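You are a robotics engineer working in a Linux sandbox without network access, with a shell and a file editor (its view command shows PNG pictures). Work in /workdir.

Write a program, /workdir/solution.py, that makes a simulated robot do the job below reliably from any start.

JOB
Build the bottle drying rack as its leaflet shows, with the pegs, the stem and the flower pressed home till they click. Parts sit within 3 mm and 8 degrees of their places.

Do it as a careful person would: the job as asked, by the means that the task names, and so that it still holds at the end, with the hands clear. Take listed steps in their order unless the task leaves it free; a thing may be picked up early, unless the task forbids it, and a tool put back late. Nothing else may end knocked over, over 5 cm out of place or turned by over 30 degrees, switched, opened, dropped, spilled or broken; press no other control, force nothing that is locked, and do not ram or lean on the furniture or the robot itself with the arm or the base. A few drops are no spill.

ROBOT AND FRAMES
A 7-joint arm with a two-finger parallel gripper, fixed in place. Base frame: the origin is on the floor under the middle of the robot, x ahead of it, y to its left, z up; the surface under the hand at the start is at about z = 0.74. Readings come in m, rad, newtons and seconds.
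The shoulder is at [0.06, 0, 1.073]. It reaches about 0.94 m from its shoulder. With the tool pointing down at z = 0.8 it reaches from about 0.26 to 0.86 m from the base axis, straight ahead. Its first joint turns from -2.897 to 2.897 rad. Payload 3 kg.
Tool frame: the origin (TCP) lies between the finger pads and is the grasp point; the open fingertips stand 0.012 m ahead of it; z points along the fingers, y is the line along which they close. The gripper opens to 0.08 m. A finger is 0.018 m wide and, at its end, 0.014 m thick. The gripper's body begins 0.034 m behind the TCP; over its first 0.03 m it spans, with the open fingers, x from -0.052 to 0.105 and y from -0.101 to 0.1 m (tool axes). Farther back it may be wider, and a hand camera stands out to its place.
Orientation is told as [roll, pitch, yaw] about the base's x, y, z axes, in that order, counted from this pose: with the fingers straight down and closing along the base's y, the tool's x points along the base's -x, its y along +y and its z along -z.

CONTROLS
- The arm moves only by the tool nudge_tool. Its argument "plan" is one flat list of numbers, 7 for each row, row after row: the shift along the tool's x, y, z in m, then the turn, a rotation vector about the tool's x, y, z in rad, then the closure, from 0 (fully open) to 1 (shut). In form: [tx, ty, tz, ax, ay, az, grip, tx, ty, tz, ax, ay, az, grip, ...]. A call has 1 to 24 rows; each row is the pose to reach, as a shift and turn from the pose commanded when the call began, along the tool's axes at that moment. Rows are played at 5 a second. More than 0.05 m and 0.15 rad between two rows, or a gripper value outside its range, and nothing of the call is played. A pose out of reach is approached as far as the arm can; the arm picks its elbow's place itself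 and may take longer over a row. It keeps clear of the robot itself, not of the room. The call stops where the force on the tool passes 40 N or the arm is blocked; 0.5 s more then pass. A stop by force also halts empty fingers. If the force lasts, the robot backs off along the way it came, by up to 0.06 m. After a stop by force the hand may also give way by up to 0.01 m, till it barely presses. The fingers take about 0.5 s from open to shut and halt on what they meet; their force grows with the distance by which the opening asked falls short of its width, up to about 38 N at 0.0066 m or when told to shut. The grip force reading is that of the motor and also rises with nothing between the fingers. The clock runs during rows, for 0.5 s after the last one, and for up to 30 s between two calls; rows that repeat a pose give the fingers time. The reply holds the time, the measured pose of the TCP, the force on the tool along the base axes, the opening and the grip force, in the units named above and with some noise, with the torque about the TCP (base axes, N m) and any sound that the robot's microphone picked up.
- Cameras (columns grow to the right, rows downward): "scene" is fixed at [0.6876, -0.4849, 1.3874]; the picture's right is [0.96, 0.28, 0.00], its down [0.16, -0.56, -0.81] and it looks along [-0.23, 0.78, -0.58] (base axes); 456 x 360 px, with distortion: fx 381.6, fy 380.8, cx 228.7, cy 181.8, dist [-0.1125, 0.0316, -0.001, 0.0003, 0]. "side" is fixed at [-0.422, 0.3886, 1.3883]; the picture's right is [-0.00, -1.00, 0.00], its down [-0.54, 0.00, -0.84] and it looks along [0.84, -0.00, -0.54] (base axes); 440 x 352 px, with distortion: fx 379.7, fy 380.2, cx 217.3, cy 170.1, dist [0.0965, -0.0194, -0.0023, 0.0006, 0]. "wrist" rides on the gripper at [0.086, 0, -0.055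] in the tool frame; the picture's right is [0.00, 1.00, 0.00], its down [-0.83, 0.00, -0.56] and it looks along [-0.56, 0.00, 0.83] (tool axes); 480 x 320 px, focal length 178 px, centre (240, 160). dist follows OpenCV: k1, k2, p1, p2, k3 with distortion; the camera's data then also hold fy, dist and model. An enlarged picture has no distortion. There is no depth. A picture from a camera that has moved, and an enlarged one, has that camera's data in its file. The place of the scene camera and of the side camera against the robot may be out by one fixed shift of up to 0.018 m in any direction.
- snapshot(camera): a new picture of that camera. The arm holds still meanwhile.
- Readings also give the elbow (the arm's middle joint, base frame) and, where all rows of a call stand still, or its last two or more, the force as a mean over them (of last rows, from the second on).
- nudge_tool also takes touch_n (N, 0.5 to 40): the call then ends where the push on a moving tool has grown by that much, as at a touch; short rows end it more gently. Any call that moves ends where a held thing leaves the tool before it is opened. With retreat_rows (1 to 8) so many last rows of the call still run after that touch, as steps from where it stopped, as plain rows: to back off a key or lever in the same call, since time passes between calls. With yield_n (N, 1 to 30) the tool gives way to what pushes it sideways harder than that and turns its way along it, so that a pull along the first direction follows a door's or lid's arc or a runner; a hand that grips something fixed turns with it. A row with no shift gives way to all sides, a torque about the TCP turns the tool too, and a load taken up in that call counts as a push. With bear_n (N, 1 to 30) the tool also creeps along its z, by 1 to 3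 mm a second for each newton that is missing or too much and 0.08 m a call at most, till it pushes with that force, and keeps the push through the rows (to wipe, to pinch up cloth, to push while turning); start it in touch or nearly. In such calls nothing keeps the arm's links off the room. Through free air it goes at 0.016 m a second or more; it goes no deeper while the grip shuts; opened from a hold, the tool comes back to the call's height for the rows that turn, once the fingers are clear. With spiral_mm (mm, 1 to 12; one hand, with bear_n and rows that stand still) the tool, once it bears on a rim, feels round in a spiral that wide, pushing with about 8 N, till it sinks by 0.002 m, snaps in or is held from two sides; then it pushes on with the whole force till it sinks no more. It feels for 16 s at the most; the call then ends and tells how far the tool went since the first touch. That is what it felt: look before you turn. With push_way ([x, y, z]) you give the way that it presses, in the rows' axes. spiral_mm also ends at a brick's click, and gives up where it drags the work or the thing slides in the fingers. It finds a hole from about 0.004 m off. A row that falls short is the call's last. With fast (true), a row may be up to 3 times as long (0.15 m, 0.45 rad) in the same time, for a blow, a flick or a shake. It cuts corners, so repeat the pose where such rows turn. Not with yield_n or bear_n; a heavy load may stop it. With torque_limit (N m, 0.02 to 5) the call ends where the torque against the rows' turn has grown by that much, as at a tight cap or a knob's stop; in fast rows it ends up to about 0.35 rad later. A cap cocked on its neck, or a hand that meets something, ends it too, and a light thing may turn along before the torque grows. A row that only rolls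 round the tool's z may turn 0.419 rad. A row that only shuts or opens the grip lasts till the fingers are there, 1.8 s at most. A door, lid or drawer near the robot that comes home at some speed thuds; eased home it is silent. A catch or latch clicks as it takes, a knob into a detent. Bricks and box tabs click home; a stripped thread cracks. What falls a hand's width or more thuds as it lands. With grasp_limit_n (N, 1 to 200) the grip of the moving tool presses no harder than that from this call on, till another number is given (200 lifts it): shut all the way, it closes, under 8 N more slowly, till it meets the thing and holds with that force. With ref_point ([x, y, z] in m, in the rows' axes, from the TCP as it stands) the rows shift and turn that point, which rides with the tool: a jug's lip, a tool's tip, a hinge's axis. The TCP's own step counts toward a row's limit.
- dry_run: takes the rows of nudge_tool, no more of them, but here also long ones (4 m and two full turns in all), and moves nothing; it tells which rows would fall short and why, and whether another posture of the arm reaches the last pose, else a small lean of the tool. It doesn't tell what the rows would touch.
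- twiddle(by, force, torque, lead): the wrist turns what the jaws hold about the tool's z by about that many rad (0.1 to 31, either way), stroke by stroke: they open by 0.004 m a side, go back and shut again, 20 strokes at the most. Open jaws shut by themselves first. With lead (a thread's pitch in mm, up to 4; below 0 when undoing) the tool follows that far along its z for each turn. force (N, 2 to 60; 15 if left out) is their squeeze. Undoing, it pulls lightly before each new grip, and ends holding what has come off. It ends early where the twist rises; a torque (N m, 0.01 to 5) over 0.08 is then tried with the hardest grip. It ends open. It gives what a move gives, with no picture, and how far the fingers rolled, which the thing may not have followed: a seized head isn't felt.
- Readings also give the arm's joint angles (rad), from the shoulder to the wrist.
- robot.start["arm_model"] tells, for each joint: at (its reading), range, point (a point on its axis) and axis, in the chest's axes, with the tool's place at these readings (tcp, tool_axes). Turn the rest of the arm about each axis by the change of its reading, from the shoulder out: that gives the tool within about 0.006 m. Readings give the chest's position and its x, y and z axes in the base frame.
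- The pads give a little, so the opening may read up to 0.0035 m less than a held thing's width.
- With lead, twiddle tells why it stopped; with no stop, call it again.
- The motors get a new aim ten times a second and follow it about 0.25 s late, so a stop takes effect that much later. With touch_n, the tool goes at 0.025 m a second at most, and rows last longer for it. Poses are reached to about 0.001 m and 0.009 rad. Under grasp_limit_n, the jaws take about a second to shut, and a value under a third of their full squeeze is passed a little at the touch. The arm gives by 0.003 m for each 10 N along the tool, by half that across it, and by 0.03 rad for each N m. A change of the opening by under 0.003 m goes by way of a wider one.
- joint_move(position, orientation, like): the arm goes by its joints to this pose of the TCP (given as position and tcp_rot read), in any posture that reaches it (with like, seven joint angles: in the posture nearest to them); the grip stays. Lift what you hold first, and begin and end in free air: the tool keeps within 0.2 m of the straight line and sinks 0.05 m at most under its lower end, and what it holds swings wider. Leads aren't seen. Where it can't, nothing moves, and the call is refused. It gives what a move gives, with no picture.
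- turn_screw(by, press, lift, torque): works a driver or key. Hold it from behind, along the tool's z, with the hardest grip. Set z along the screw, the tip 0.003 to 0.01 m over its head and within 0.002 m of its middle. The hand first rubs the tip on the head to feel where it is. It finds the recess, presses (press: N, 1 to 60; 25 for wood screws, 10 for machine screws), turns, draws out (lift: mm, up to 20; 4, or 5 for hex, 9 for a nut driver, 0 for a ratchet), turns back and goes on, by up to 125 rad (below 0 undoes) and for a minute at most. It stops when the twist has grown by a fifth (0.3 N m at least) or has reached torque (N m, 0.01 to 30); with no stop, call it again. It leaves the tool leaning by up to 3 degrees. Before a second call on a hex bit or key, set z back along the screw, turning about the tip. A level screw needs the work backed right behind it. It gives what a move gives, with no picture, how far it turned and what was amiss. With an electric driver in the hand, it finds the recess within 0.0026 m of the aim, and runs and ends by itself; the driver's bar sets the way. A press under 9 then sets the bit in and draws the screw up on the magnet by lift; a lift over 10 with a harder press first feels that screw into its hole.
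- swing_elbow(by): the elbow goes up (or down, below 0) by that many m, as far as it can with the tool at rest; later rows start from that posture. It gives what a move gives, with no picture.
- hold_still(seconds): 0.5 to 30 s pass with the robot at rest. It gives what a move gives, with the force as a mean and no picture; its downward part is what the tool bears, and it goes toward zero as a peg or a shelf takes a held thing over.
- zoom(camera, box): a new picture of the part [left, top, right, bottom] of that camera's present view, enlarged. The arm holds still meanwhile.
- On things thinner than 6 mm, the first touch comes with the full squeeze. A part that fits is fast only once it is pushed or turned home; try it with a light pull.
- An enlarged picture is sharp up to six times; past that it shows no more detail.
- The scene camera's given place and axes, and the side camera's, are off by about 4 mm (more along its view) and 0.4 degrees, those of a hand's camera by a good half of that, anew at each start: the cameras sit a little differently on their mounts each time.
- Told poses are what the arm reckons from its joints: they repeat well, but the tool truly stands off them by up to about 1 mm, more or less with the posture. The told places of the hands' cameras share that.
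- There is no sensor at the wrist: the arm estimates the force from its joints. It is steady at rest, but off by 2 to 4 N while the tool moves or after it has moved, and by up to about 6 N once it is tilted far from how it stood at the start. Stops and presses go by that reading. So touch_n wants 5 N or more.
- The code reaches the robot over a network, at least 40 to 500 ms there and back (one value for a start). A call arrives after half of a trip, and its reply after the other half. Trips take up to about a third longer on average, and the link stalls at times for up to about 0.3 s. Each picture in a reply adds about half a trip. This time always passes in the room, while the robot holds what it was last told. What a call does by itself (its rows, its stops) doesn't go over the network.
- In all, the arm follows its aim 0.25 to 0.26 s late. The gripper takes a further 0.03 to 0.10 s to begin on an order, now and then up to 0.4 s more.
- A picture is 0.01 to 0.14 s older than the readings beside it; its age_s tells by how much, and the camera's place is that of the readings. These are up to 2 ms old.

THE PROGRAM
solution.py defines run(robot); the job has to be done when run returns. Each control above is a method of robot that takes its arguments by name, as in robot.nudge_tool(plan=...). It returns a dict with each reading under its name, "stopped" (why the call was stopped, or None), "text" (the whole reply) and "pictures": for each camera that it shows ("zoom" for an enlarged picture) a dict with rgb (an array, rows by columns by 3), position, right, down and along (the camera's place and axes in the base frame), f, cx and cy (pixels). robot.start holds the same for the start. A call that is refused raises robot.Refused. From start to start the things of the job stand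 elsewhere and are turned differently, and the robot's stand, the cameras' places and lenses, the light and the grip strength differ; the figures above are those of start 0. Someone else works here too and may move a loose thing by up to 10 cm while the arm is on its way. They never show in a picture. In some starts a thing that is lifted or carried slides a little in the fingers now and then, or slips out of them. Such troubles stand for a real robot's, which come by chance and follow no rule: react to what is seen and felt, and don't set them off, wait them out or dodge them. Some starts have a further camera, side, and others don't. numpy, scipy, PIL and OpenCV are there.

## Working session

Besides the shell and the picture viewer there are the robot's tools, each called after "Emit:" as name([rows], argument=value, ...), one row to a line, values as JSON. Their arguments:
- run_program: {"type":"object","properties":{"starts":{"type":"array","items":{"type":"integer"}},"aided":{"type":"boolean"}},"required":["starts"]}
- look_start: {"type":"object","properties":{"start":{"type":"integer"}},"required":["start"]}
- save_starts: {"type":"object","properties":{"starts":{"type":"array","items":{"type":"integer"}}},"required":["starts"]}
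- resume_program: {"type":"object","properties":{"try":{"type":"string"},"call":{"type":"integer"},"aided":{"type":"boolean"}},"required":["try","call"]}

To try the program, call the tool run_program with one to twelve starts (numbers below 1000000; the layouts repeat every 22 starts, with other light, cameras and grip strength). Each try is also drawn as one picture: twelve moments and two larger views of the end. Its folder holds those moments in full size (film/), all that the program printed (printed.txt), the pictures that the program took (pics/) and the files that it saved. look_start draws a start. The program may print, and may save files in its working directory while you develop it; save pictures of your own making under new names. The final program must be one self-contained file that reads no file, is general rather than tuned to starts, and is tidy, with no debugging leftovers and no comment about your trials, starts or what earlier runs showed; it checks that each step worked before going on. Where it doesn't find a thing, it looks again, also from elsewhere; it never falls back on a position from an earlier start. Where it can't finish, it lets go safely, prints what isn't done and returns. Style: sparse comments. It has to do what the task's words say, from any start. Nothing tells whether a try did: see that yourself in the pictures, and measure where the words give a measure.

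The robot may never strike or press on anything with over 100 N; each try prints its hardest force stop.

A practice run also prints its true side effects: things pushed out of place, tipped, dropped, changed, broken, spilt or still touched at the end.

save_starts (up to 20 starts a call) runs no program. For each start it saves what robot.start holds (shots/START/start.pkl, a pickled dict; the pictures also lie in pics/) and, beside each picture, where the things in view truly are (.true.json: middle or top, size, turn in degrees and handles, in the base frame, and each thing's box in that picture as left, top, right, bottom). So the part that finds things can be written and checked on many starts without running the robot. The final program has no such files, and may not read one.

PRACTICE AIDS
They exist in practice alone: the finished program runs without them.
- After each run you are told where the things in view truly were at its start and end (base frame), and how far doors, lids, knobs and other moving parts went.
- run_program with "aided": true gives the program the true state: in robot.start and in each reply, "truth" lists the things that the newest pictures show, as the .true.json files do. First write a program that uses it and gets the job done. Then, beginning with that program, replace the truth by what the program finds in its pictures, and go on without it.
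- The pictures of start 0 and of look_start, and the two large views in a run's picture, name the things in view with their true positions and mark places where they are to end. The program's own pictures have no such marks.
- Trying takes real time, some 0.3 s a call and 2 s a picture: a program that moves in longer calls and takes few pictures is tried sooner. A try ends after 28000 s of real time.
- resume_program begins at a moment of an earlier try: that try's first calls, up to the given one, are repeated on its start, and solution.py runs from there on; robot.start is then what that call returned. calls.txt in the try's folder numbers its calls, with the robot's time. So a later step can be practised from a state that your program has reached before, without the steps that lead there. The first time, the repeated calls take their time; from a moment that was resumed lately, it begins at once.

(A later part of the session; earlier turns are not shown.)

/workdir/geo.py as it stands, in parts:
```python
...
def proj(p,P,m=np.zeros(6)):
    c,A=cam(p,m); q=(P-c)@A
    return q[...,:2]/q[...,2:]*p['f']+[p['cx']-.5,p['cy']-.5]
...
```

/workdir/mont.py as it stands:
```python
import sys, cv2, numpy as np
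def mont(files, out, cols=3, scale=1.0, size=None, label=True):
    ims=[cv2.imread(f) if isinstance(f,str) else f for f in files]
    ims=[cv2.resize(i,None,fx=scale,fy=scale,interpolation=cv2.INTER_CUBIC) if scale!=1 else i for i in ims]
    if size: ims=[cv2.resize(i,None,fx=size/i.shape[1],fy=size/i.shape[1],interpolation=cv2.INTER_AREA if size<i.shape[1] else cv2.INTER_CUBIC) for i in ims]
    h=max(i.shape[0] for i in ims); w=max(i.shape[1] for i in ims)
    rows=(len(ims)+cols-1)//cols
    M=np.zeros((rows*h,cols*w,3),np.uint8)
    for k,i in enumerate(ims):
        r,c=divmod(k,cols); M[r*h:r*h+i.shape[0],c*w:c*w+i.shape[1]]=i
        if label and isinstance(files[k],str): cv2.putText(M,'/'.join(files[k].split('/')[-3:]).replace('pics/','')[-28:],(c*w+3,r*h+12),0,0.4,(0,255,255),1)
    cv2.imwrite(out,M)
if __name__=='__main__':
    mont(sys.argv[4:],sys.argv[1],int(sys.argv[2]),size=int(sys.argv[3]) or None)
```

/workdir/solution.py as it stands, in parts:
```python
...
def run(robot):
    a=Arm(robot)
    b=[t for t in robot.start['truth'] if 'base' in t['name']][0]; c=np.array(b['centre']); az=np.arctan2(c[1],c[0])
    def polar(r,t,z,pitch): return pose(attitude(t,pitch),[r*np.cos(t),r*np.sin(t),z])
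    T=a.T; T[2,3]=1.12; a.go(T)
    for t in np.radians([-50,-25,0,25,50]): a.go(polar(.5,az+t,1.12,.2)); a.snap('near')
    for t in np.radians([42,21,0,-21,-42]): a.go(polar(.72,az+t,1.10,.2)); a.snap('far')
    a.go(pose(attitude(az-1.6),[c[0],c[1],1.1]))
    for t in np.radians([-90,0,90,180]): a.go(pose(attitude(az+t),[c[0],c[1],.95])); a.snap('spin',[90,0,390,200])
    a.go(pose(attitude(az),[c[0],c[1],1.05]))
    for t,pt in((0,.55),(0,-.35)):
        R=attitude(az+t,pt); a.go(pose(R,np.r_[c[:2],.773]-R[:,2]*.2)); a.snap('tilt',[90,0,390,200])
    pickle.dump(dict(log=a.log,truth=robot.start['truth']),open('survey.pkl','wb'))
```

```bash
cd /workdir && python3 mont.py v/a.png 4 480 $(ls runs/013_start0/pics/*.png | tail -16) && sed -i 's/R=attitude(az+t,pt); a.go(pose(R,np.r_\[c\[:2\],.773\]-R\[:,2\]\*.2)); a.snap(.tilt.,\[90,0,390,200\])/a.go(pose(attitude(az+t,pt),[c[0],c[1],.99])); a.snap("tilt",[90,0,390,200] if pt<.3 else [60,40,420,280])/; s/for t,pt in((0,.55),(0,-.35))/for t,pt in((0,.5),(0,-.2))/' solution.py && sed -i "s/^        print('go'.*$/        pass/" solution.py && tail -8 solution.py
```

```text
    for t in np.radians([-50,-25,0,25,50]): a.go(polar(.5,az+t,1.12,.2)); a.snap('near')
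    for t in np.radians([42,21,0,-21,-42]): a.go(polar(.72,az+t,1.10,.2)); a.snap('far')
    a.go(pose(attitude(az-1.6),[c[0],c[1],1.1]))
    for t in np.radians([-90,0,90,180]): a.go(pose(attitude(az+t),[c[0],c[1],.95])); a.snap('spin',[90,0,390,200])
    a.go(pose(attitude(az),[c[0],c[1],1.05]))
    for t,pt in((0,.5),(0,-.2)):
        a.go(pose(attitude(az+t,pt),[c[0],c[1],.99])); a.snap("tilt",[90,0,390,200] if pt<.3 else [60,40,420,280])
    pickle.dump(dict(log=a.log,truth=robot.start['truth']),open('survey.pkl','wb'))
```

View /workdir/v/a.png

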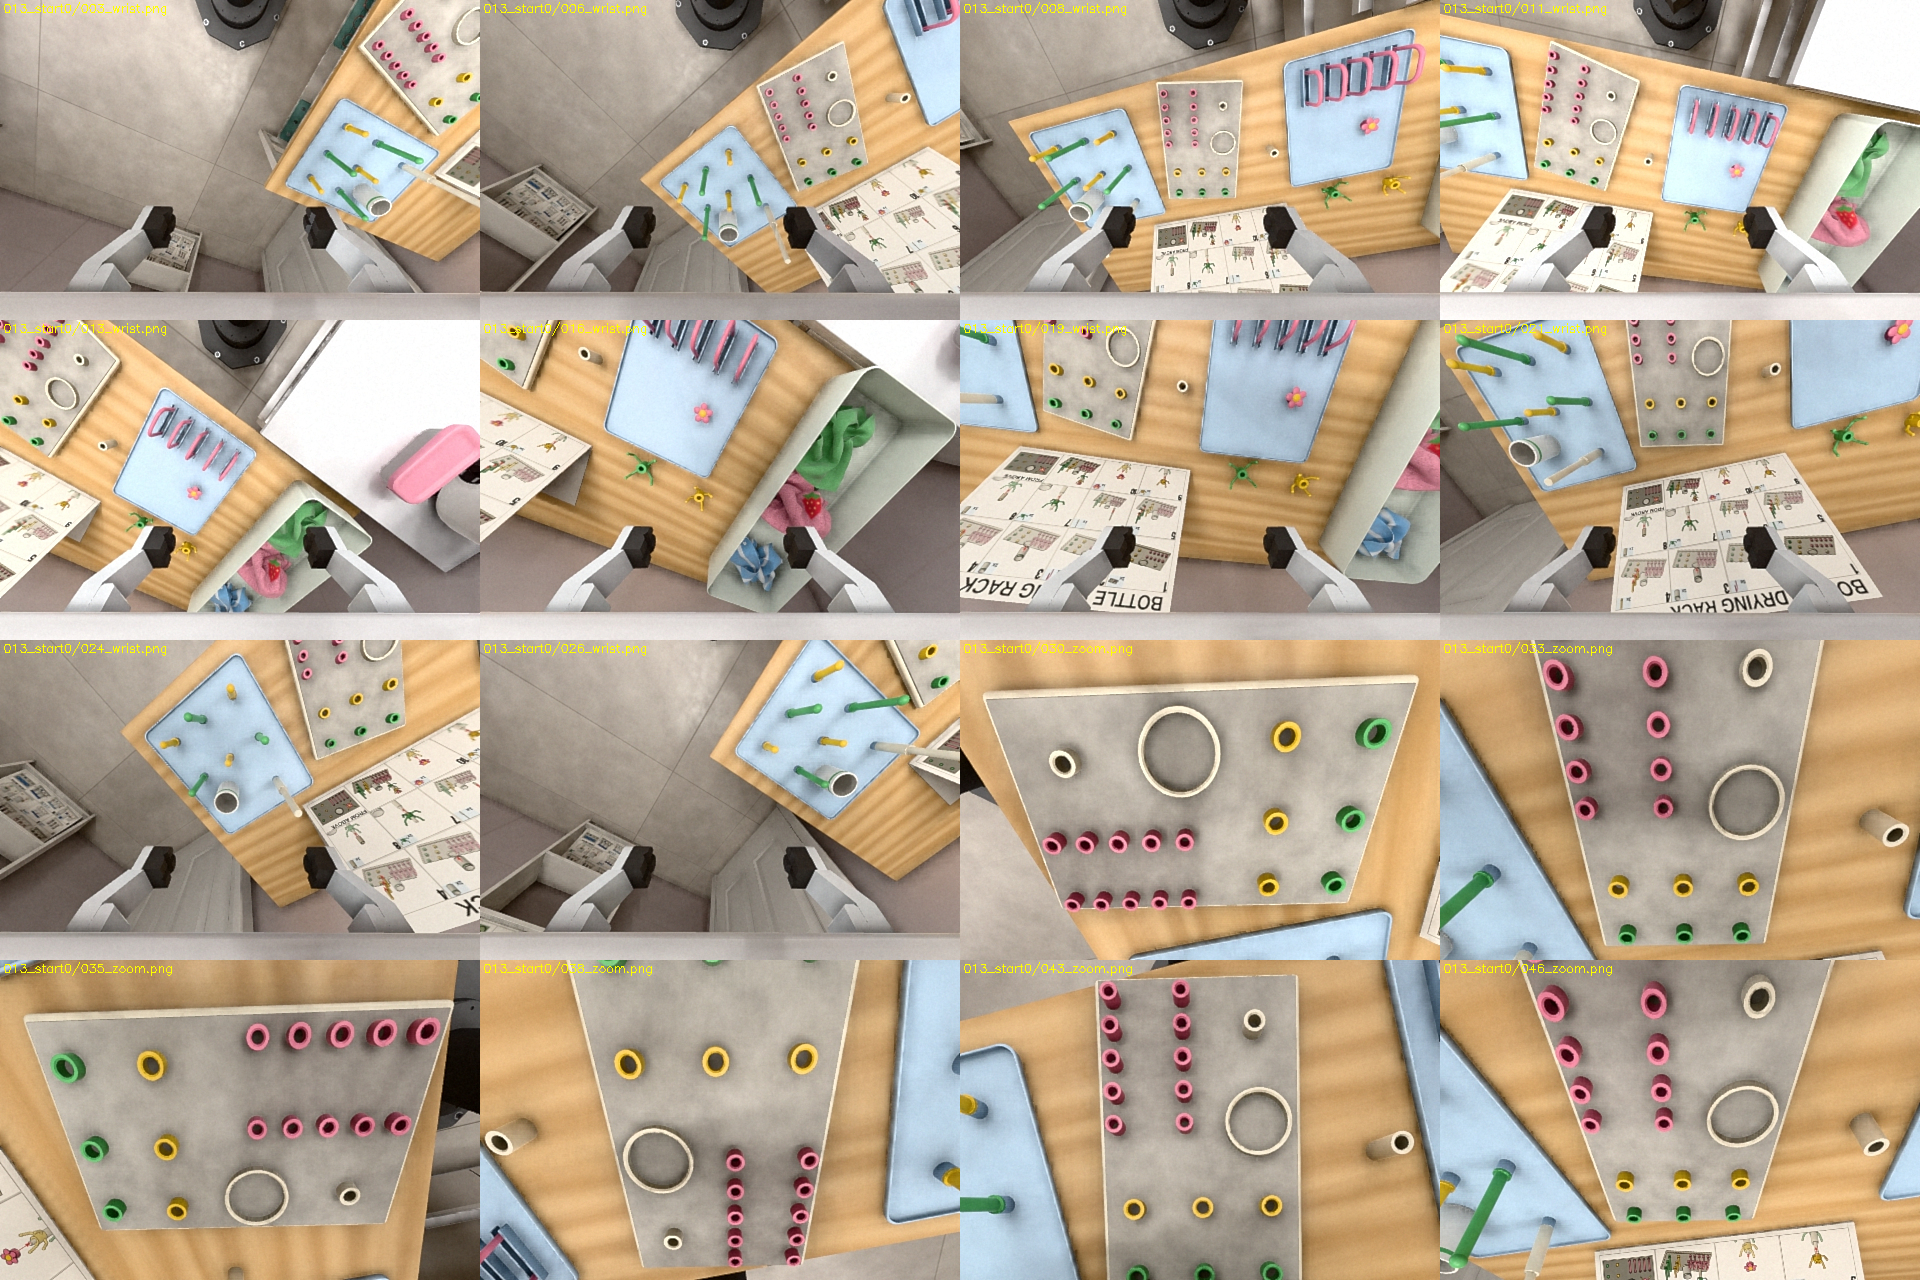

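```bash
cd /workdir && sed -i 's/\[42,21,0,-21,-42\]/[33,11,-11,-33]/; s/\[-50,-25,0,25,50\]/[-44,-22,0,22,44]/' solution.py
```

```text
(no output)
```

Emit:
run_program(starts=[1,2,3,4,5,6,7,8,9,10,11], aided=true)

```text
start 1: the program ran to its end; ended at 65 s after 34 calls; force stops 0; side effects: none; picture: runs/014_start1/film.png
truly, at the start (base frame, m): drying rack base middle [0.547, -0.004, 0.756], turned -94.0 degrees; plate hoop middle [0.422, 0.431, 0.782], turned -92.0 degrees; plate hoop middle [0.42, 0.387, 0.782], turned -92.0 degrees; plate hoop middle [0.418, 0.342, 0.782], turned -92.0 degrees; plate hoop middle [0.416, 0.297, 0.782], turned -92.0 degrees; plate hoop middle [0.414, 0.252, 0.782], turned -92.0 degrees; wide branch ring middle [0.561, 0.429, 0.761], turned 132.0 degrees; narrow branch ring middle [0.591, 0.234, 0.761], turned -90.0 degrees; spacer sleeve middle [0.738, 0.349, 0.76], turned 16.0 degrees; spoon pot middle [0.598, -0.438, 0.784], turned -104.0 degrees; short bottle peg middle [0.418, -0.255, 0.788], turned -90.0 degrees; short bottle peg middle [0.418, -0.415, 0.788], turned -90.0 degrees; short bottle peg middle [0.518, -0.335, 0.788], turned -90.0 degrees; tall bottle peg middle [0.418, -0.335, 0.811], turned -90.0 degrees; tall bottle peg middle [0.518, -0.255, 0.811], turned -90.0 degrees; tall bottle peg middle [0.518, -0.415, 0.811], turned -90.0 degrees
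truly, at the end (base frame, m): drying rack base middle [0.547, -0.004, 0.756], turned -94.0 degrees; plate hoop middle [0.422, 0.431, 0.782], turned -92.0 degrees; plate hoop middle [0.42, 0.387, 0.782], turned -92.0 degrees; plate hoop middle [0.418, 0.342, 0.782], turned -92.0 degrees; plate hoop middle [0.416, 0.297, 0.782], turned -92.0 degrees; plate hoop middle [0.414, 0.252, 0.782], turned -92.0 degrees; wide branch ring middle [0.561, 0.429, 0.761], turned 132.0 degrees; narrow branch ring middle [0.591, 0.234, 0.761], turned -90.0 degrees; spacer sleeve middle [0.738, 0.349, 0.76], turned 16.0 degrees; spoon pot middle [0.598, -0.438, 0.784], turned -104.0 degrees; short bottle peg middle [0.418, -0.255, 0.788], turned -90.0 degrees; short bottle peg middle [0.418, -0.415, 0.788], turned -90.0 degrees; short bottle peg middle [0.518, -0.335, 0.788], turned -90.0 degrees; tall bottle peg middle [0.418, -0.335, 0.811], turned -90.0 degrees; tall bottle peg middle [0.518, -0.255, 0.811], turned -90.0 degrees; tall bottle peg middle [0.518, -0.415, 0.811], turned -90.0 degrees

start 2: the program ran to its end; ended at 52 s after 34 calls; force stops 0; side effects: none; picture: runs/014_start2/film.png
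truly, at the start (base frame, m): drying rack base middle [0.193, -0.504, 0.756], turned -42.0 degrees; plate hoop middle [0.446, -0.088, 0.782], turned -135.0 degrees; plate hoop middle [0.414, -0.12, 0.782], turned -135.0 degrees; plate hoop middle [0.383, -0.152, 0.782], turned -135.0 degrees; plate hoop middle [0.351, -0.184, 0.782], turned -135.0 degrees; plate hoop middle [0.319, -0.216, 0.782], turned -135.0 degrees; wide branch ring middle [0.553, -0.181, 0.761], turned 33.0 degrees; narrow branch ring middle [0.598, -0.28, 0.761], turned 166.0 degrees; spacer sleeve middle [0.559, -0.058, 0.76], turned 18.0 degrees; spoon pot middle [0.002, -0.851, 0.784], turned 48.0 degrees; short bottle peg middle [-0.021, -0.554, 0.788], turned -137.0 degrees; short bottle peg middle [-0.138, -0.662, 0.788], turned -137.0 degrees; short bottle peg middle [-0.012, -0.681, 0.788], turned -137.0 degrees; tall bottle peg middle [-0.08, -0.608, 0.811], turned -137.0 degrees; tall bottle peg middle [0.047, -0.627, 0.811], turned -137.0 degrees; tall bottle peg middle [-0.07, -0.736, 0.811], turned -137.0 degrees
truly, at the end (base frame, m): drying rack base middle [0.193, -0.504, 0.756], turned -42.0 degrees; plate hoop middle [0.446, -0.088, 0.782], turned -135.0 degrees; plate hoop middle [0.414, -0.12, 0.782], turned -135.0 degrees; plate hoop middle [0.383, -0.152, 0.782], turned -135.0 degrees; plate hoop middle [0.351, -0.184, 0.782], turned -135.0 degrees; plate hoop middle [0.319, -0.216, 0.782], turned -135.0 degrees; wide branch ring middle [0.553, -0.181, 0.761], turned 33.0 degrees; narrow branch ring middle [0.598, -0.28, 0.761], turned 166.0 degrees; spacer sleeve middle [0.559, -0.058, 0.76], turned 18.0 degrees; spoon pot middle [0.002, -0.851, 0.784], turned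 48.0 degrees; short bottle peg middle [-0.021, -0.554, 0.788], turned -137.0 degrees; short bottle peg middle [-0.138, -0.662, 0.788], turned -137.0 degrees; short bottle peg middle [-0.012, -0.681, 0.788], turned -137.0 degrees; tall bottle peg middle [-0.08, -0.608, 0.811], turned -137.0 degrees; tall bottle peg middle [0.047, -0.627, 0.811], turned -137.0 degrees; tall bottle peg middle [-0.07, -0.736, 0.811], turned -137.0 degrees

start 3: the program ran to its end; ended at 59 s after 34 calls; force stops 0; side effects: none; picture: runs/014_start3/film.png
truly, at the start (base frame, m): drying rack base middle [0.405, 0.391, 0.756], turned -45.0 degrees; plate hoop middle [0.018, 0.588, 0.782], turned -45.0 degrees; plate hoop middle [0.049, 0.556, 0.782], turned -45.0 degrees; plate hoop middle [0.081, 0.524, 0.782], turned -45.0 degrees; plate hoop middle [0.113, 0.492, 0.782], turned -45.0 degrees; plate hoop middle [0.145, 0.46, 0.782], turned -45.0 degrees; wide branch ring middle [0.158, 0.817, 0.758], turned 47.0 degrees; narrow branch ring middle [0.226, 0.681, 0.761], turned 67.0 degrees; spacer sleeve middle [0.159, 0.547, 0.764], turned 125.0 degrees; spoon pot middle [0.719, 0.21, 0.784], turned 28.0 degrees; short bottle peg middle [0.486, 0.118, 0.788], turned -48.0 degrees; short bottle peg middle [0.592, -0.002, 0.788], turned -48.0 degrees; short bottle peg middle [0.614, 0.124, 0.788], turned -48.0 degrees; tall bottle peg middle [0.539, 0.058, 0.811], turned -48.0 degrees; tall bottle peg middle [0.561, 0.184, 0.811], turned -48.0 degrees; tall bottle peg middle [0.667, 0.064, 0.811], turned -48.0 degrees
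truly, at the end (base frame, m): drying rack base middle [0.405, 0.391, 0.756], turned -45.0 degrees; plate hoop middle [0.018, 0.588, 0.782], turned -45.0 degrees; plate hoop middle [0.049, 0.556, 0.782], turned -45.0 degrees; plate hoop middle [0.081, 0.524, 0.782], turned -45.0 degrees; plate hoop middle [0.113, 0.492, 0.782], turned -45.0 degrees; plate hoop middle [0.145, 0.46, 0.782], turned -45.0 degrees; wide branch ring middle [0.158, 0.817, 0.758], turned 47.0 degrees; narrow branch ring middle [0.226, 0.681, 0.761], turned 67.0 degrees; spacer sleeve middle [0.159, 0.547, 0.764], turned 125.0 degrees; spoon pot middle [0.719, 0.21, 0.784], turned 28.0 degrees; short bottle peg middle [0.486, 0.118, 0.788], turned -48.0 degrees; short bottle peg middle [0.592, -0.002, 0.788], turned -48.0 degrees; short bottle peg middle [0.614, 0.124, 0.788], turned -48.0 degrees; tall bottle peg middle [0.539, 0.058, 0.811], turned -48.0 degrees; tall bottle peg middle [0.561, 0.184, 0.811], turned -48.0 degrees; tall bottle peg middle [0.667, 0.064, 0.811], turned -48.0 degrees

start 4: the program ran to its end; ended at 49 s after 34 calls; force stops 0; side effects: none; picture: runs/014_start4/film.png
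truly, at the start (base frame, m): drying rack base middle [0.508, -0.161, 0.756], turned -86.0 degrees; plate hoop middle [0.371, 0.285, 0.782], turned -90.0 degrees; plate hoop middle [0.371, 0.24, 0.782], turned -90.0 degrees; plate hoop middle [0.371, 0.195, 0.782], turned -90.0 degrees; plate hoop middle [0.371, 0.15, 0.782], turned -90.0 degrees; plate hoop middle [0.37, 0.105, 0.782], turned -90.0 degrees; wide branch ring middle [0.697, 0.184, 0.757], turned 0.0 degrees; narrow branch ring middle [0.333, -0.168, 0.757], turned -3.0 degrees; spacer sleeve middle [0.513, 0.259, 0.764], turned -134.0 degrees; spoon pot middle [0.704, -0.487, 0.78], turned -110.0 degrees; short bottle peg middle [0.368, -0.405, 0.788], turned -90.0 degrees; short bottle peg middle [0.368, -0.565, 0.788], turned -90.0 degrees; short bottle peg middle [0.468, -0.485, 0.788], turned -90.0 degrees; tall bottle peg middle [0.368, -0.485, 0.811], turned -90.0 degrees; tall bottle peg middle [0.468, -0.405, 0.811], turned -90.0 degrees; tall bottle peg middle [0.468, -0.565, 0.811], turned -90.0 degrees
truly, at the end (base frame, m): drying rack base middle [0.508, -0.161, 0.756], turned -86.0 degrees; plate hoop middle [0.371, 0.285, 0.782], turned -90.0 degrees; plate hoop middle [0.371, 0.24, 0.782], turned -90.0 degrees; plate hoop middle [0.371, 0.195, 0.782], turned -90.0 degrees; plate hoop middle [0.371, 0.15, 0.782], turned -90.0 degrees; plate hoop middle [0.37, 0.105, 0.782], turned -90.0 degrees; wide branch ring middle [0.697, 0.184, 0.757], turned 0.0 degrees; narrow branch ring middle [0.333, -0.168, 0.757], turned -3.0 degrees; spacer sleeve middle [0.513, 0.259, 0.764], turned -134.0 degrees; spoon pot middle [0.704, -0.487, 0.78], turned -110.0 degrees; short bottle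 peg middle [0.368, -0.405, 0.788], turned -90.0 degrees; short bottle peg middle [0.368, -0.565, 0.788], turned -90.0 degrees; short bottle peg middle [0.468, -0.485, 0.788], turned -90.0 degrees; tall bottle peg middle [0.368, -0.485, 0.811], turned -90.0 degrees; tall bottle peg middle [0.468, -0.405, 0.811], turned -90.0 degrees; tall bottle peg middle [0.468, -0.565, 0.811], turned -90.0 degrees

start 5: the program ran to its end; ended at 49 s after 34 calls; force stops 0; side effects: none; picture: runs/014_start5/film.png
truly, at the start (base frame, m): drying rack base middle [0.431, 0.346, 0.756], turned -51.0 degrees; plate hoop middle [0.053, 0.552, 0.782], turned -45.0 degrees; plate hoop middle [0.085, 0.52, 0.782], turned -45.0 degrees; plate hoop middle [0.117, 0.489, 0.782], turned -45.0 degrees; plate hoop middle [0.148, 0.457, 0.782], turned -45.0 degrees; plate hoop middle [0.18, 0.425, 0.782], turned -45.0 degrees; wide branch ring middle [0.324, 0.685, 0.758], turned 73.0 degrees; narrow branch ring middle [0.276, 0.274, 0.757], turned 40.0 degrees; spacer sleeve middle [0.39, 0.772, 0.76], turned 147.0 degrees; spoon pot middle [0.737, 0.284, 0.78], turned -59.0 degrees; short bottle peg middle [0.511, 0.08, 0.788], turned -45.0 degrees; short bottle peg middle [0.624, -0.033, 0.788], turned -45.0 degrees; short bottle peg middle [0.639, 0.094, 0.788], turned -45.0 degrees; tall bottle peg middle [0.568, 0.023, 0.811], turned -45.0 degrees; tall bottle peg middle [0.582, 0.151, 0.811], turned -45.0 degrees; tall bottle peg middle [0.695, 0.037, 0.811], turned -45.0 degrees
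truly, at the end (base frame, m): drying rack base middle [0.431, 0.346, 0.756], turned -51.0 degrees; plate hoop middle [0.053, 0.552, 0.782], turned -45.0 degrees; plate hoop middle [0.085, 0.52, 0.782], turned -45.0 degrees; plate hoop middle [0.117, 0.489, 0.782], turned -45.0 degrees; plate hoop middle [0.148, 0.457, 0.782], turned -45.0 degrees; plate hoop middle [0.18, 0.425, 0.782], turned -45.0 degrees; wide branch ring middle [0.324, 0.685, 0.758], turned 73.0 degrees; narrow branch ring middle [0.276, 0.274, 0.757], turned 40.0 degrees; spacer sleeve middle [0.39, 0.772, 0.76], turned 147.0 degrees; spoon pot middle [0.737, 0.284, 0.78], turned -59.0 degrees; short bottle peg middle [0.511, 0.08, 0.788], turned -45.0 degrees; short bottle peg middle [0.624, -0.033, 0.788], turned -45.0 degrees; short bottle peg middle [0.639, 0.094, 0.788], turned -45.0 degrees; tall bottle peg middle [0.568, 0.023, 0.811], turned -45.0 degrees; tall bottle peg middle [0.582, 0.151, 0.811], turned -45.0 degrees; tall bottle peg middle [0.695, 0.037, 0.811], turned -45.0 degrees

start 6: the program ran to its end; ended at 49 s after 34 calls; force stops 0; side effects: none; picture: runs/014_start6/film.png
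truly, at the start (base frame, m): drying rack base middle [0.583, 0.044, 0.756], turned -94.0 degrees; plate hoop middle [0.478, 0.453, 0.782], turned -90.0 degrees; plate hoop middle [0.478, 0.408, 0.782], turned -90.0 degrees; plate hoop middle [0.478, 0.363, 0.782], turned -90.0 degrees; plate hoop middle [0.478, 0.318, 0.782], turned -90.0 degrees; plate hoop middle [0.478, 0.273, 0.782], turned -90.0 degrees; wide branch ring middle [0.672, 0.365, 0.761], turned -16.0 degrees; narrow branch ring middle [0.619, 0.274, 0.761], turned 100.0 degrees; spacer sleeve middle [0.426, 0.515, 0.76], turned 176.0 degrees; spoon pot middle [0.649, -0.358, 0.784], turned -112.0 degrees; short bottle peg middle [0.468, -0.205, 0.788], turned -90.0 degrees; short bottle peg middle [0.468, -0.365, 0.788], turned -90.0 degrees; short bottle peg middle [0.568, -0.285, 0.788], turned -90.0 degrees; tall bottle peg middle [0.468, -0.285, 0.811], turned -90.0 degrees; tall bottle peg middle [0.568, -0.205, 0.811], turned -90.0 degrees; tall bottle peg middle [0.568, -0.365, 0.811], turned -90.0 degrees
truly, at the end (base frame, m): drying rack base middle [0.583, 0.044, 0.756], turned -94.0 degrees; plate hoop middle [0.478, 0.453, 0.782], turned -90.0 degrees; plate hoop middle [0.478, 0.408, 0.782], turned -90.0 degrees; plate hoop middle [0.478, 0.363, 0.782], turned -90.0 degrees; plate hoop middle [0.478, 0.318, 0.782], turned -90.0 degrees; plate hoop middle [0.478, 0.273, 0.782], turned -90.0 degrees; wide branch ring middle [0.672, 0.365, 0.761], turned -16.0 degrees; narrow branch ring middle [0.619, 0.274, 0.761], turned 100.0 degrees; spacer sleeve middle [0.426, 0.515, 0.76], turned 176.0 degrees; spoon pot middle [0.649, -0.358, 0.784], turned -112.0 degrees; short bottle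 peg middle [0.468, -0.205, 0.788], turned -90.0 degrees; short bottle peg middle [0.468, -0.365, 0.788], turned -90.0 degrees; short bottle peg middle [0.568, -0.285, 0.788], turned -90.0 degrees; tall bottle peg middle [0.468, -0.285, 0.811], turned -90.0 degrees; tall bottle peg middle [0.568, -0.205, 0.811], turned -90.0 degrees; tall bottle peg middle [0.568, -0.365, 0.811], turned -90.0 degrees

start 7: the program ran to its end; ended at 53 s after 34 calls; force stops 0; side effects: none; picture: runs/014_start7/film.png
truly, at the start (base frame, m): drying rack base middle [0.49, 0.403, 0.756], turned -125.0 degrees; plate hoop middle [0.113, 0.623, 0.782], turned -45.0 degrees; plate hoop middle [0.145, 0.591, 0.782], turned -45.0 degrees; plate hoop middle [0.177, 0.559, 0.782], turned -45.0 degrees; plate hoop middle [0.209, 0.528, 0.782], turned -45.0 degrees; plate hoop middle [0.241, 0.496, 0.782], turned -45.0 degrees; wide branch ring middle [0.415, 0.735, 0.757], turned 164.0 degrees; narrow branch ring middle [0.244, 0.778, 0.761], turned -59.0 degrees; spacer sleeve middle [0.282, 0.728, 0.764], turned 7.0 degrees; spoon pot middle [0.857, 0.307, 0.78], turned -135.0 degrees; short bottle peg middle [0.571, 0.138, 0.788], turned -46.0 degrees; short bottle peg middle [0.684, 0.024, 0.788], turned -46.0 degrees; short bottle peg middle [0.699, 0.151, 0.788], turned -46.0 degrees; tall bottle peg middle [0.627, 0.081, 0.811], turned -46.0 degrees; tall bottle peg middle [0.643, 0.208, 0.811], turned -46.0 degrees; tall bottle peg middle [0.755, 0.094, 0.811], turned -46.0 degrees
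truly, at the end (base frame, m): drying rack base middle [0.49, 0.403, 0.756], turned -125.0 degrees; plate hoop middle [0.113, 0.623, 0.782], turned -45.0 degrees; plate hoop middle [0.145, 0.591, 0.782], turned -45.0 degrees; plate hoop middle [0.177, 0.559, 0.782], turned -45.0 degrees; plate hoop middle [0.209, 0.528, 0.782], turned -45.0 degrees; plate hoop middle [0.241, 0.496, 0.782], turned -45.0 degrees; wide branch ring middle [0.415, 0.735, 0.757], turned 164.0 degrees; narrow branch ring middle [0.244, 0.778, 0.761], turned -59.0 degrees; spacer sleeve middle [0.282, 0.728, 0.764], turned 7.0 degrees; spoon pot middle [0.857, 0.307, 0.78], turned -135.0 degrees; short bottle peg middle [0.571, 0.138, 0.788], turned -46.0 degrees; short bottle peg middle [0.684, 0.024, 0.788], turned -46.0 degrees; short bottle peg middle [0.699, 0.151, 0.788], turned -46.0 degrees; tall bottle peg middle [0.627, 0.081, 0.811], turned -46.0 degrees; tall bottle peg middle [0.643, 0.208, 0.811], turned -46.0 degrees; tall bottle peg middle [0.755, 0.094, 0.811], turned -46.0 degrees

start 8: the program ran to its end; ended at 52 s after 34 calls; force stops 0; side effects: none; picture: runs/014_start8/film.png
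truly, at the start (base frame, m): drying rack base middle [0.476, 0.391, 0.756], turned -45.0 degrees; plate hoop middle [0.09, 0.591, 0.782], turned -45.0 degrees; plate hoop middle [0.122, 0.559, 0.782], turned -45.0 degrees; plate hoop middle [0.154, 0.528, 0.782], turned -45.0 degrees; plate hoop middle [0.186, 0.496, 0.782], turned -45.0 degrees; plate hoop middle [0.217, 0.464, 0.782], turned -45.0 degrees; wide branch ring middle [0.315, 0.597, 0.761], turned 59.0 degrees; narrow branch ring middle [0.288, 0.323, 0.757], turned -17.0 degrees; spacer sleeve middle [0.281, 0.755, 0.764], turned 91.0 degrees; spoon pot middle [0.791, 0.197, 0.784], turned -104.0 degrees; short bottle peg middle [0.556, 0.112, 0.788], turned -43.0 degrees; short bottle peg middle [0.673, 0.003, 0.788], turned -43.0 degrees; short bottle peg middle [0.683, 0.13, 0.788], turned -43.0 degrees; tall bottle peg middle [0.614, 0.058, 0.811], turned -43.0 degrees; tall bottle peg middle [0.625, 0.185, 0.811], turned -43.0 degrees; tall bottle peg middle [0.741, 0.075, 0.811], turned -43.0 degrees
truly, at the end (base frame, m): drying rack base middle [0.476, 0.391, 0.756], turned -45.0 degrees; plate hoop middle [0.09, 0.591, 0.782], turned -45.0 degrees; plate hoop middle [0.122, 0.559, 0.782], turned -45.0 degrees; plate hoop middle [0.154, 0.528, 0.782], turned -45.0 degrees; plate hoop middle [0.186, 0.496, 0.782], turned -45.0 degrees; plate hoop middle [0.217, 0.464, 0.782], turned -45.0 degrees; wide branch ring middle [0.315, 0.597, 0.761], turned 59.0 degrees; narrow branch ring middle [0.288, 0.323, 0.757], turned -17.0 degrees; spacer sleeve middle [0.281, 0.755, 0.764], turned 91.0 degrees; spoon pot middle [0.791, 0.197, 0.784], turned -104.0 degrees; short bottle peg middle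 [0.556, 0.112, 0.788], turned -43.0 degrees; short bottle peg middle [0.673, 0.003, 0.788], turned -43.0 degrees; short bottle peg middle [0.683, 0.13, 0.788], turned -43.0 degrees; tall bottle peg middle [0.614, 0.058, 0.811], turned -43.0 degrees; tall bottle peg middle [0.625, 0.185, 0.811], turned -43.0 degrees; tall bottle peg middle [0.741, 0.075, 0.811], turned -43.0 degrees

start 9: the program ran to its end; ended at 63 s after 34 calls; force stops 0; side effects: none; picture: runs/014_start9/film.png
truly, at the start (base frame, m): drying rack base middle [0.471, 0.401, 0.756], turned -46.0 degrees; plate hoop middle [0.088, 0.588, 0.782], turned -45.0 degrees; plate hoop middle [0.12, 0.556, 0.782], turned -45.0 degrees; plate hoop middle [0.152, 0.524, 0.782], turned -45.0 degrees; plate hoop middle [0.184, 0.492, 0.782], turned -45.0 degrees; plate hoop middle [0.216, 0.46, 0.782], turned -45.0 degrees; wide branch ring middle [0.175, 0.628, 0.761], turned -137.0 degrees; narrow branch ring middle [0.247, 0.565, 0.761], turned -173.0 degrees; spacer sleeve middle [0.115, 0.753, 0.76], turned -125.0 degrees; spoon pot middle [0.76, 0.157, 0.784], turned 93.0 degrees; short bottle peg middle [0.55, 0.113, 0.788], turned -47.0 degrees; short bottle peg middle [0.658, -0.005, 0.788], turned -47.0 degrees; short bottle peg middle [0.677, 0.121, 0.788], turned -47.0 degrees; tall bottle peg middle [0.604, 0.054, 0.811], turned -47.0 degrees; tall bottle peg middle [0.623, 0.18, 0.811], turned -47.0 degrees; tall bottle peg middle [0.731, 0.062, 0.811], turned -47.0 degrees
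truly, at the end (base frame, m): drying rack base middle [0.471, 0.401, 0.756], turned -46.0 degrees; plate hoop middle [0.088, 0.588, 0.782], turned -45.0 degrees; plate hoop middle [0.12, 0.556, 0.782], turned -45.0 degrees; plate hoop middle [0.152, 0.524, 0.782], turned -45.0 degrees; plate hoop middle [0.184, 0.492, 0.782], turned -45.0 degrees; plate hoop middle [0.216, 0.46, 0.782], turned -45.0 degrees; wide branch ring middle [0.175, 0.628, 0.761], turned -137.0 degrees; narrow branch ring middle [0.247, 0.565, 0.761], turned -173.0 degrees; spacer sleeve middle [0.115, 0.753, 0.76], turned -125.0 degrees; spoon pot middle [0.76, 0.157, 0.784], turned 93.0 degrees; short bottle peg middle [0.55, 0.113, 0.788], turned -47.0 degrees; short bottle peg middle [0.658, -0.005, 0.788], turned -47.0 degrees; short bottle peg middle [0.677, 0.121, 0.788], turned -47.0 degrees; tall bottle peg middle [0.604, 0.054, 0.811], turned -47.0 degrees; tall bottle peg middle [0.623, 0.18, 0.811], turned -47.0 degrees; tall bottle peg middle [0.731, 0.062, 0.811], turned -47.0 degrees

start 10: the program ran to its end; ended at 50 s after 34 calls; force stops 0; side effects: none; picture: runs/014_start10/film.png
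truly, at the start (base frame, m): drying rack base middle [0.532, -0.052, 0.756], turned -2.0 degrees; plate hoop middle [0.428, 0.403, 0.782], turned -90.0 degrees; plate hoop middle [0.428, 0.358, 0.782], turned -90.0 degrees; plate hoop middle [0.428, 0.313, 0.782], turned -90.0 degrees; plate hoop middle [0.428, 0.268, 0.782], turned -90.0 degrees; plate hoop middle [0.428, 0.223, 0.782], turned -90.0 degrees; wide branch ring middle [0.415, 0.502, 0.757], turned -41.0 degrees; narrow branch ring middle [0.722, 0.266, 0.757], turned -47.0 degrees; spacer sleeve middle [0.629, 0.214, 0.764], turned -165.0 degrees; spoon pot middle [0.649, -0.427, 0.784], turned 166.0 degrees; short bottle peg middle [0.424, -0.259, 0.788], turned -89.0 degrees; short bottle peg middle [0.427, -0.419, 0.788], turned -89.0 degrees; short bottle peg middle [0.525, -0.337, 0.788], turned -89.0 degrees; tall bottle peg middle [0.425, -0.339, 0.811], turned -89.0 degrees; tall bottle peg middle [0.524, -0.257, 0.811], turned -89.0 degrees; tall bottle peg middle [0.527, -0.417, 0.811], turned -89.0 degrees
truly, at the end (base frame, m): drying rack base middle [0.532, -0.052, 0.756], turned -2.0 degrees; plate hoop middle [0.428, 0.403, 0.782], turned -90.0 degrees; plate hoop middle [0.428, 0.358, 0.782], turned -90.0 degrees; plate hoop middle [0.428, 0.313, 0.782], turned -90.0 degrees; plate hoop middle [0.428, 0.268, 0.782], turned -90.0 degrees; plate hoop middle [0.428, 0.223, 0.782], turned -90.0 degrees; wide branch ring middle [0.415, 0.502, 0.757], turned -41.0 degrees; narrow branch ring middle [0.722, 0.266, 0.757], turned -47.0 degrees; spacer sleeve middle [0.629, 0.214, 0.764], turned -165.0 degrees; spoon pot middle [0.649, -0.427, 0.784], turned 166.0 degrees; short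 bottle peg middle [0.424, -0.259, 0.788], turned -89.0 degrees; short bottle peg middle [0.427, -0.419, 0.788], turned -89.0 degrees; short bottle peg middle [0.525, -0.337, 0.788], turned -89.0 degrees; tall bottle peg middle [0.425, -0.339, 0.811], turned -89.0 degrees; tall bottle peg middle [0.524, -0.257, 0.811], turned -89.0 degrees; tall bottle peg middle [0.527, -0.417, 0.811], turned -89.0 degrees

start 11: the program ran to its end; ended at 55 s after 34 calls; force stops 0; side effects: none; picture: runs/014_start11/film.png
truly, at the start (base frame, m): drying rack base middle [0.473, -0.013, 0.756], turned 30.0 degrees; plate hoop middle [0.378, 0.403, 0.782], turned -90.0 degrees; plate hoop middle [0.378, 0.358, 0.782], turned -90.0 degrees; plate hoop middle [0.378, 0.313, 0.782], turned -90.0 degrees; plate hoop middle [0.378, 0.268, 0.782], turned -90.0 degrees; plate hoop middle [0.378, 0.223, 0.782], turned -90.0 degrees; wide branch ring middle [0.529, 0.495, 0.757], turned 142.0 degrees; narrow branch ring middle [0.349, 0.494, 0.757], turned 126.0 degrees; spacer sleeve middle [0.705, 0.264, 0.76], turned -80.0 degrees; spoon pot middle [0.602, -0.353, 0.784], turned 32.0 degrees; short bottle peg middle [0.365, -0.264, 0.788], turned -91.0 degrees; short bottle peg middle [0.361, -0.424, 0.788], turned -91.0 degrees; short bottle peg middle [0.463, -0.347, 0.788], turned -91.0 degrees; tall bottle peg middle [0.363, -0.344, 0.811], turned -91.0 degrees; tall bottle peg middle [0.465, -0.267, 0.811], turned -91.0 degrees; tall bottle peg middle [0.461, -0.427, 0.811], turned -91.0 degrees
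truly, at the end (base frame, m): drying rack base middle [0.473, -0.013, 0.756], turned 30.0 degrees; plate hoop middle [0.378, 0.403, 0.782], turned -90.0 degrees; plate hoop middle [0.378, 0.358, 0.782], turned -90.0 degrees; plate hoop middle [0.378, 0.313, 0.782], turned -90.0 degrees; plate hoop middle [0.378, 0.268, 0.782], turned -90.0 degrees; plate hoop middle [0.378, 0.223, 0.782], turned -90.0 degrees; wide branch ring middle [0.529, 0.495, 0.757], turned 142.0 degrees; narrow branch ring middle [0.349, 0.494, 0.757], turned 126.0 degrees; spacer sleeve middle [0.705, 0.264, 0.76], turned -80.0 degrees; spoon pot middle [0.602, -0.353, 0.784], turned 32.0 degrees; short bottle peg middle [0.365, -0.264, 0.788], turned -91.0 degrees; short bottle peg middle [0.361, -0.424, 0.788], turned -91.0 degrees; short bottle peg middle [0.463, -0.347, 0.788], turned -91.0 degrees; tall bottle peg middle [0.363, -0.344, 0.811], turned -91.0 degrees; tall bottle peg middle [0.465, -0.267, 0.811], turned -91.0 degrees; tall bottle peg middle [0.461, -0.427, 0.811], turned -91.0 degrees
```

```bash
cd /workdir && cat > dv.py <<'E'
import pickle,glob,numpy as np,cv2
from mont import mont
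np.set_printoptions(precision=4,suppress=True,linewidth=200)
def survey(s):
    return pickle.load(open(sorted(glob.glob(f'runs/01[3-5]_start{s}/survey.pkl'))[-1],'rb'))
E
python3 - <<'E'
from dv import *
ims=[]
for s in range(12):
    L=survey(s)['log']; ims.append([p for t,p,T,w in L if t=='near'][3]['rgb'][...,::-1])
mont(ims,'v/a.png',4)
ims=[]
for s in range(12):
    L=survey(s)['log']; ims.append([p for t,p,T,w in L if t=='spin'][1]['rgb'][...,::-1])
mont(ims,'v/b.png',4)
E
python3 -c "import matplotlib; print(matplotlib.__version__)"
```

```text
Traceback (most recent call last):
  File "<string>", line 1, in <module>
    import matplotlib; print(matplotlib.__version__)
    ^^^^^^^^^^^^^^^^^
ModuleNotFoundError: No module named 'matplotlib'
```

View /workdir/v/a.png

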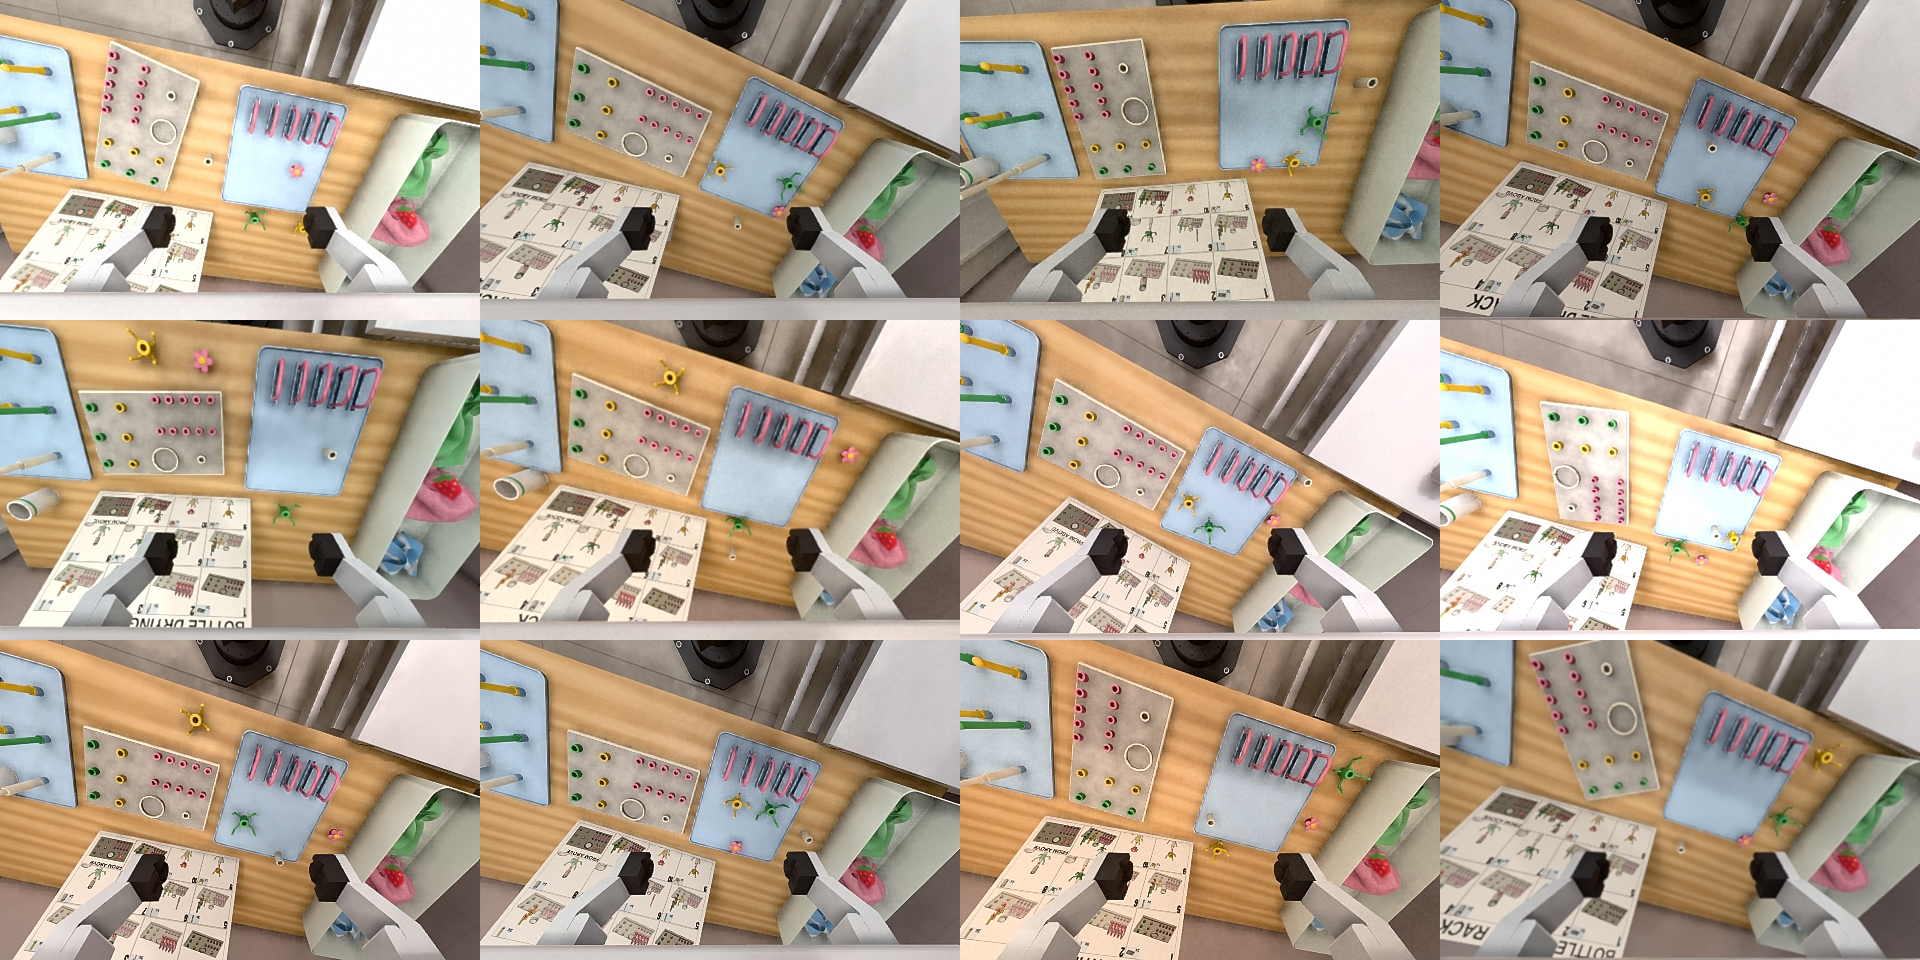

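View /workdir/v/b.png

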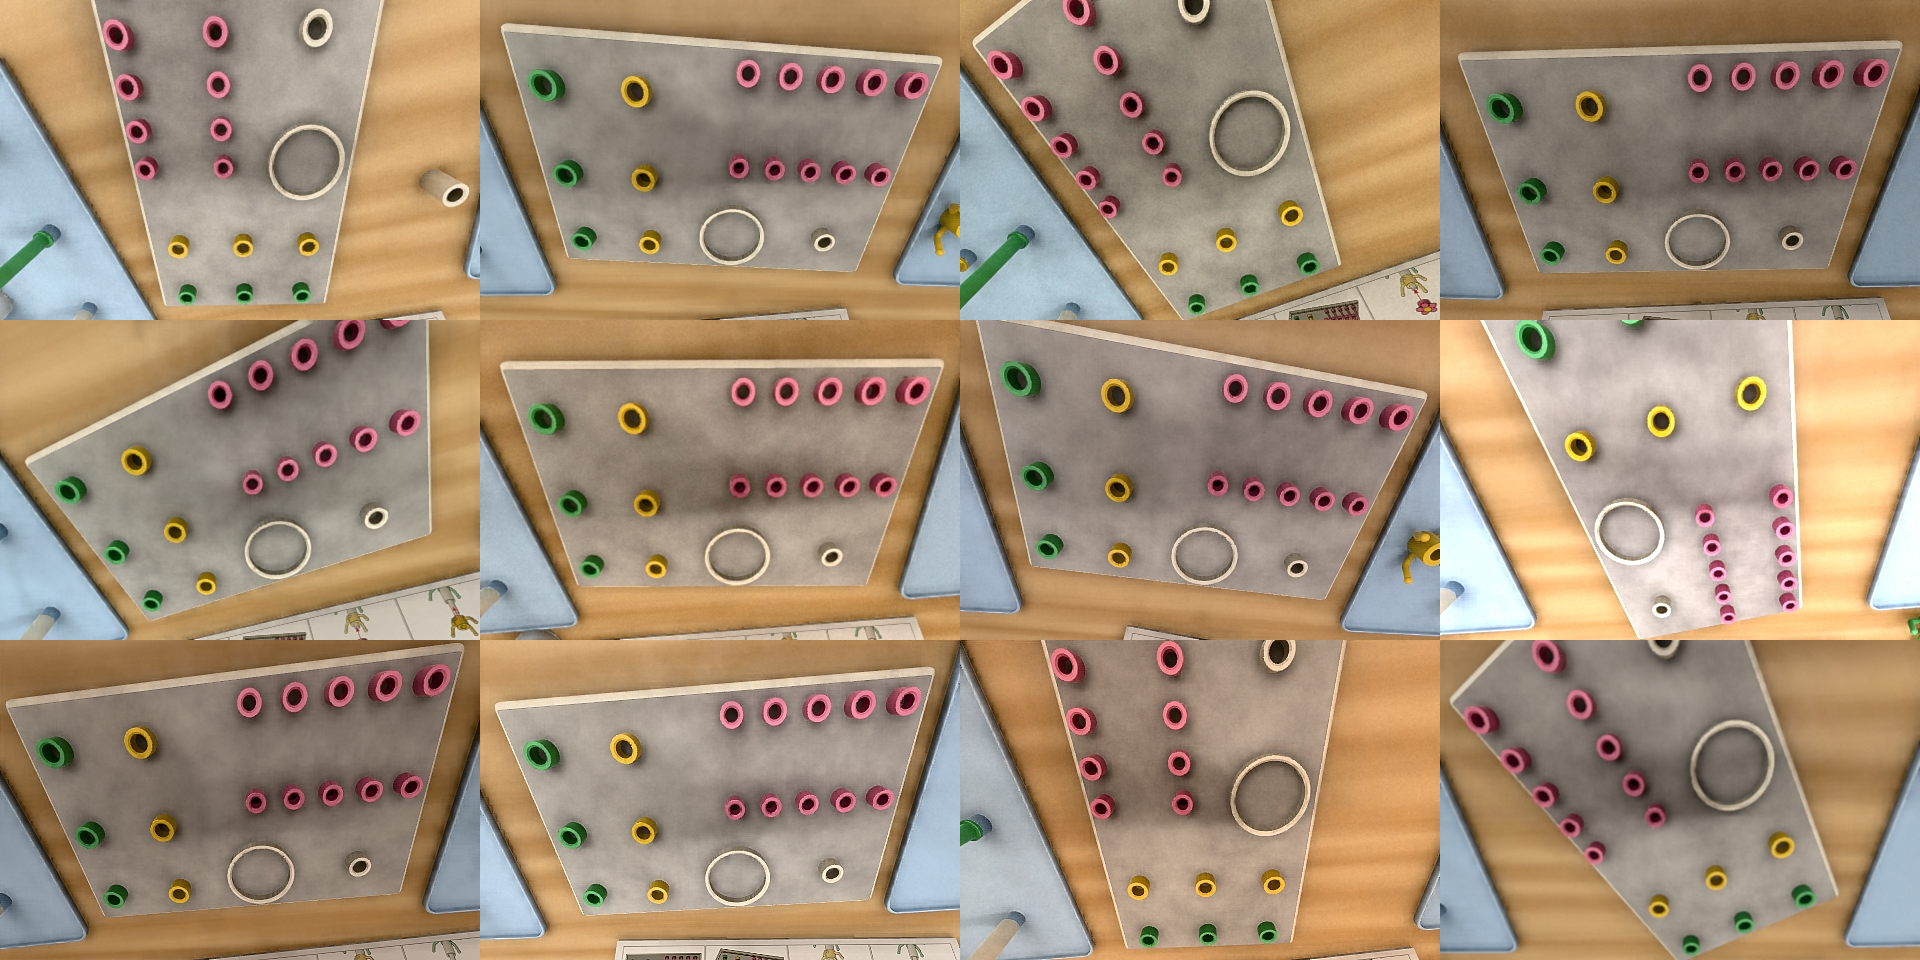

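```bash
cd /workdir && cat > t_col.py <<'E'
from dv import *
from geo import proj,Rot
ims=[]
for s in range(12):
    S=survey(s); im=np.zeros((400,480,3),np.uint8)
    b=[t for t in S['truth'] if 'base' in t['name']][0]; Rb=Rot.from_euler('z',b['yaw'],degrees=True).as_matrix(); tb=np.r_[b['centre'][:2],0]
    g=[]
    for t,p,T,w in S['log']:
        if t=='spin':
            P=np.array([[x,y,.759] for x in(.02,.03,.095) for y in(-.06,-.03,0,.03)])@Rb.T+tb
            uv=np.round(proj(p,P)).astype(int); ok=(uv>0).all(1)&(uv<[480,320]).all(1); g+=list(p['rgb'][uv[ok,1],uv[ok,0]])
    g=np.median(np.array(g,float)/np.array(g,float)[:,1:2],0); print(s,g)
    for t,p,T,w in S['log']:
        if t in('spin','far'):
            c=cv2.GaussianBlur(p['rgb'],(0,0),1.)[:190 if t=='far' else 320].reshape(-1,3); l=np.log(c/g+8.)
            a,bb=l[:,0]-l[:,1],l[:,1]-l[:,2]
            u=np.clip((a+1.2)*200,0,479).astype(int); v=np.clip(399-(bb+.5)*200,0,399).astype(int)
            im[v,u]=c[:,::-1]
    for x in np.arange(-1,1.3,.2): im[:,int((x+1.2)*200+.5)-1]//=2
    for y in np.arange(-.4,1.5,.2): im[int(399-(y+.5)*200+.5)]//=2
    im[:,240]=90; im[299]=90
    ims.append(im)
mont(ims,'v/a.png',4)
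E
python3 t_col.py
```

```text
0 [1.0494 1.     0.9284]
1 [1.0582 1.     0.9192]
2 [1.0535 1.     0.8885]
3 [1.0751 1.     0.9182]
4 [1.0379 1.     0.9241]
5 [1.1087 1.     0.8829]
6 [1.0923 1.     0.9348]
7 [1.0784 1.     0.96  ]
8 [1.1142 1.     0.9036]
9 [1.068  1.     0.9291]
10 [1.151  1.     0.8683]
11 [1.06   1.     0.9258]
```

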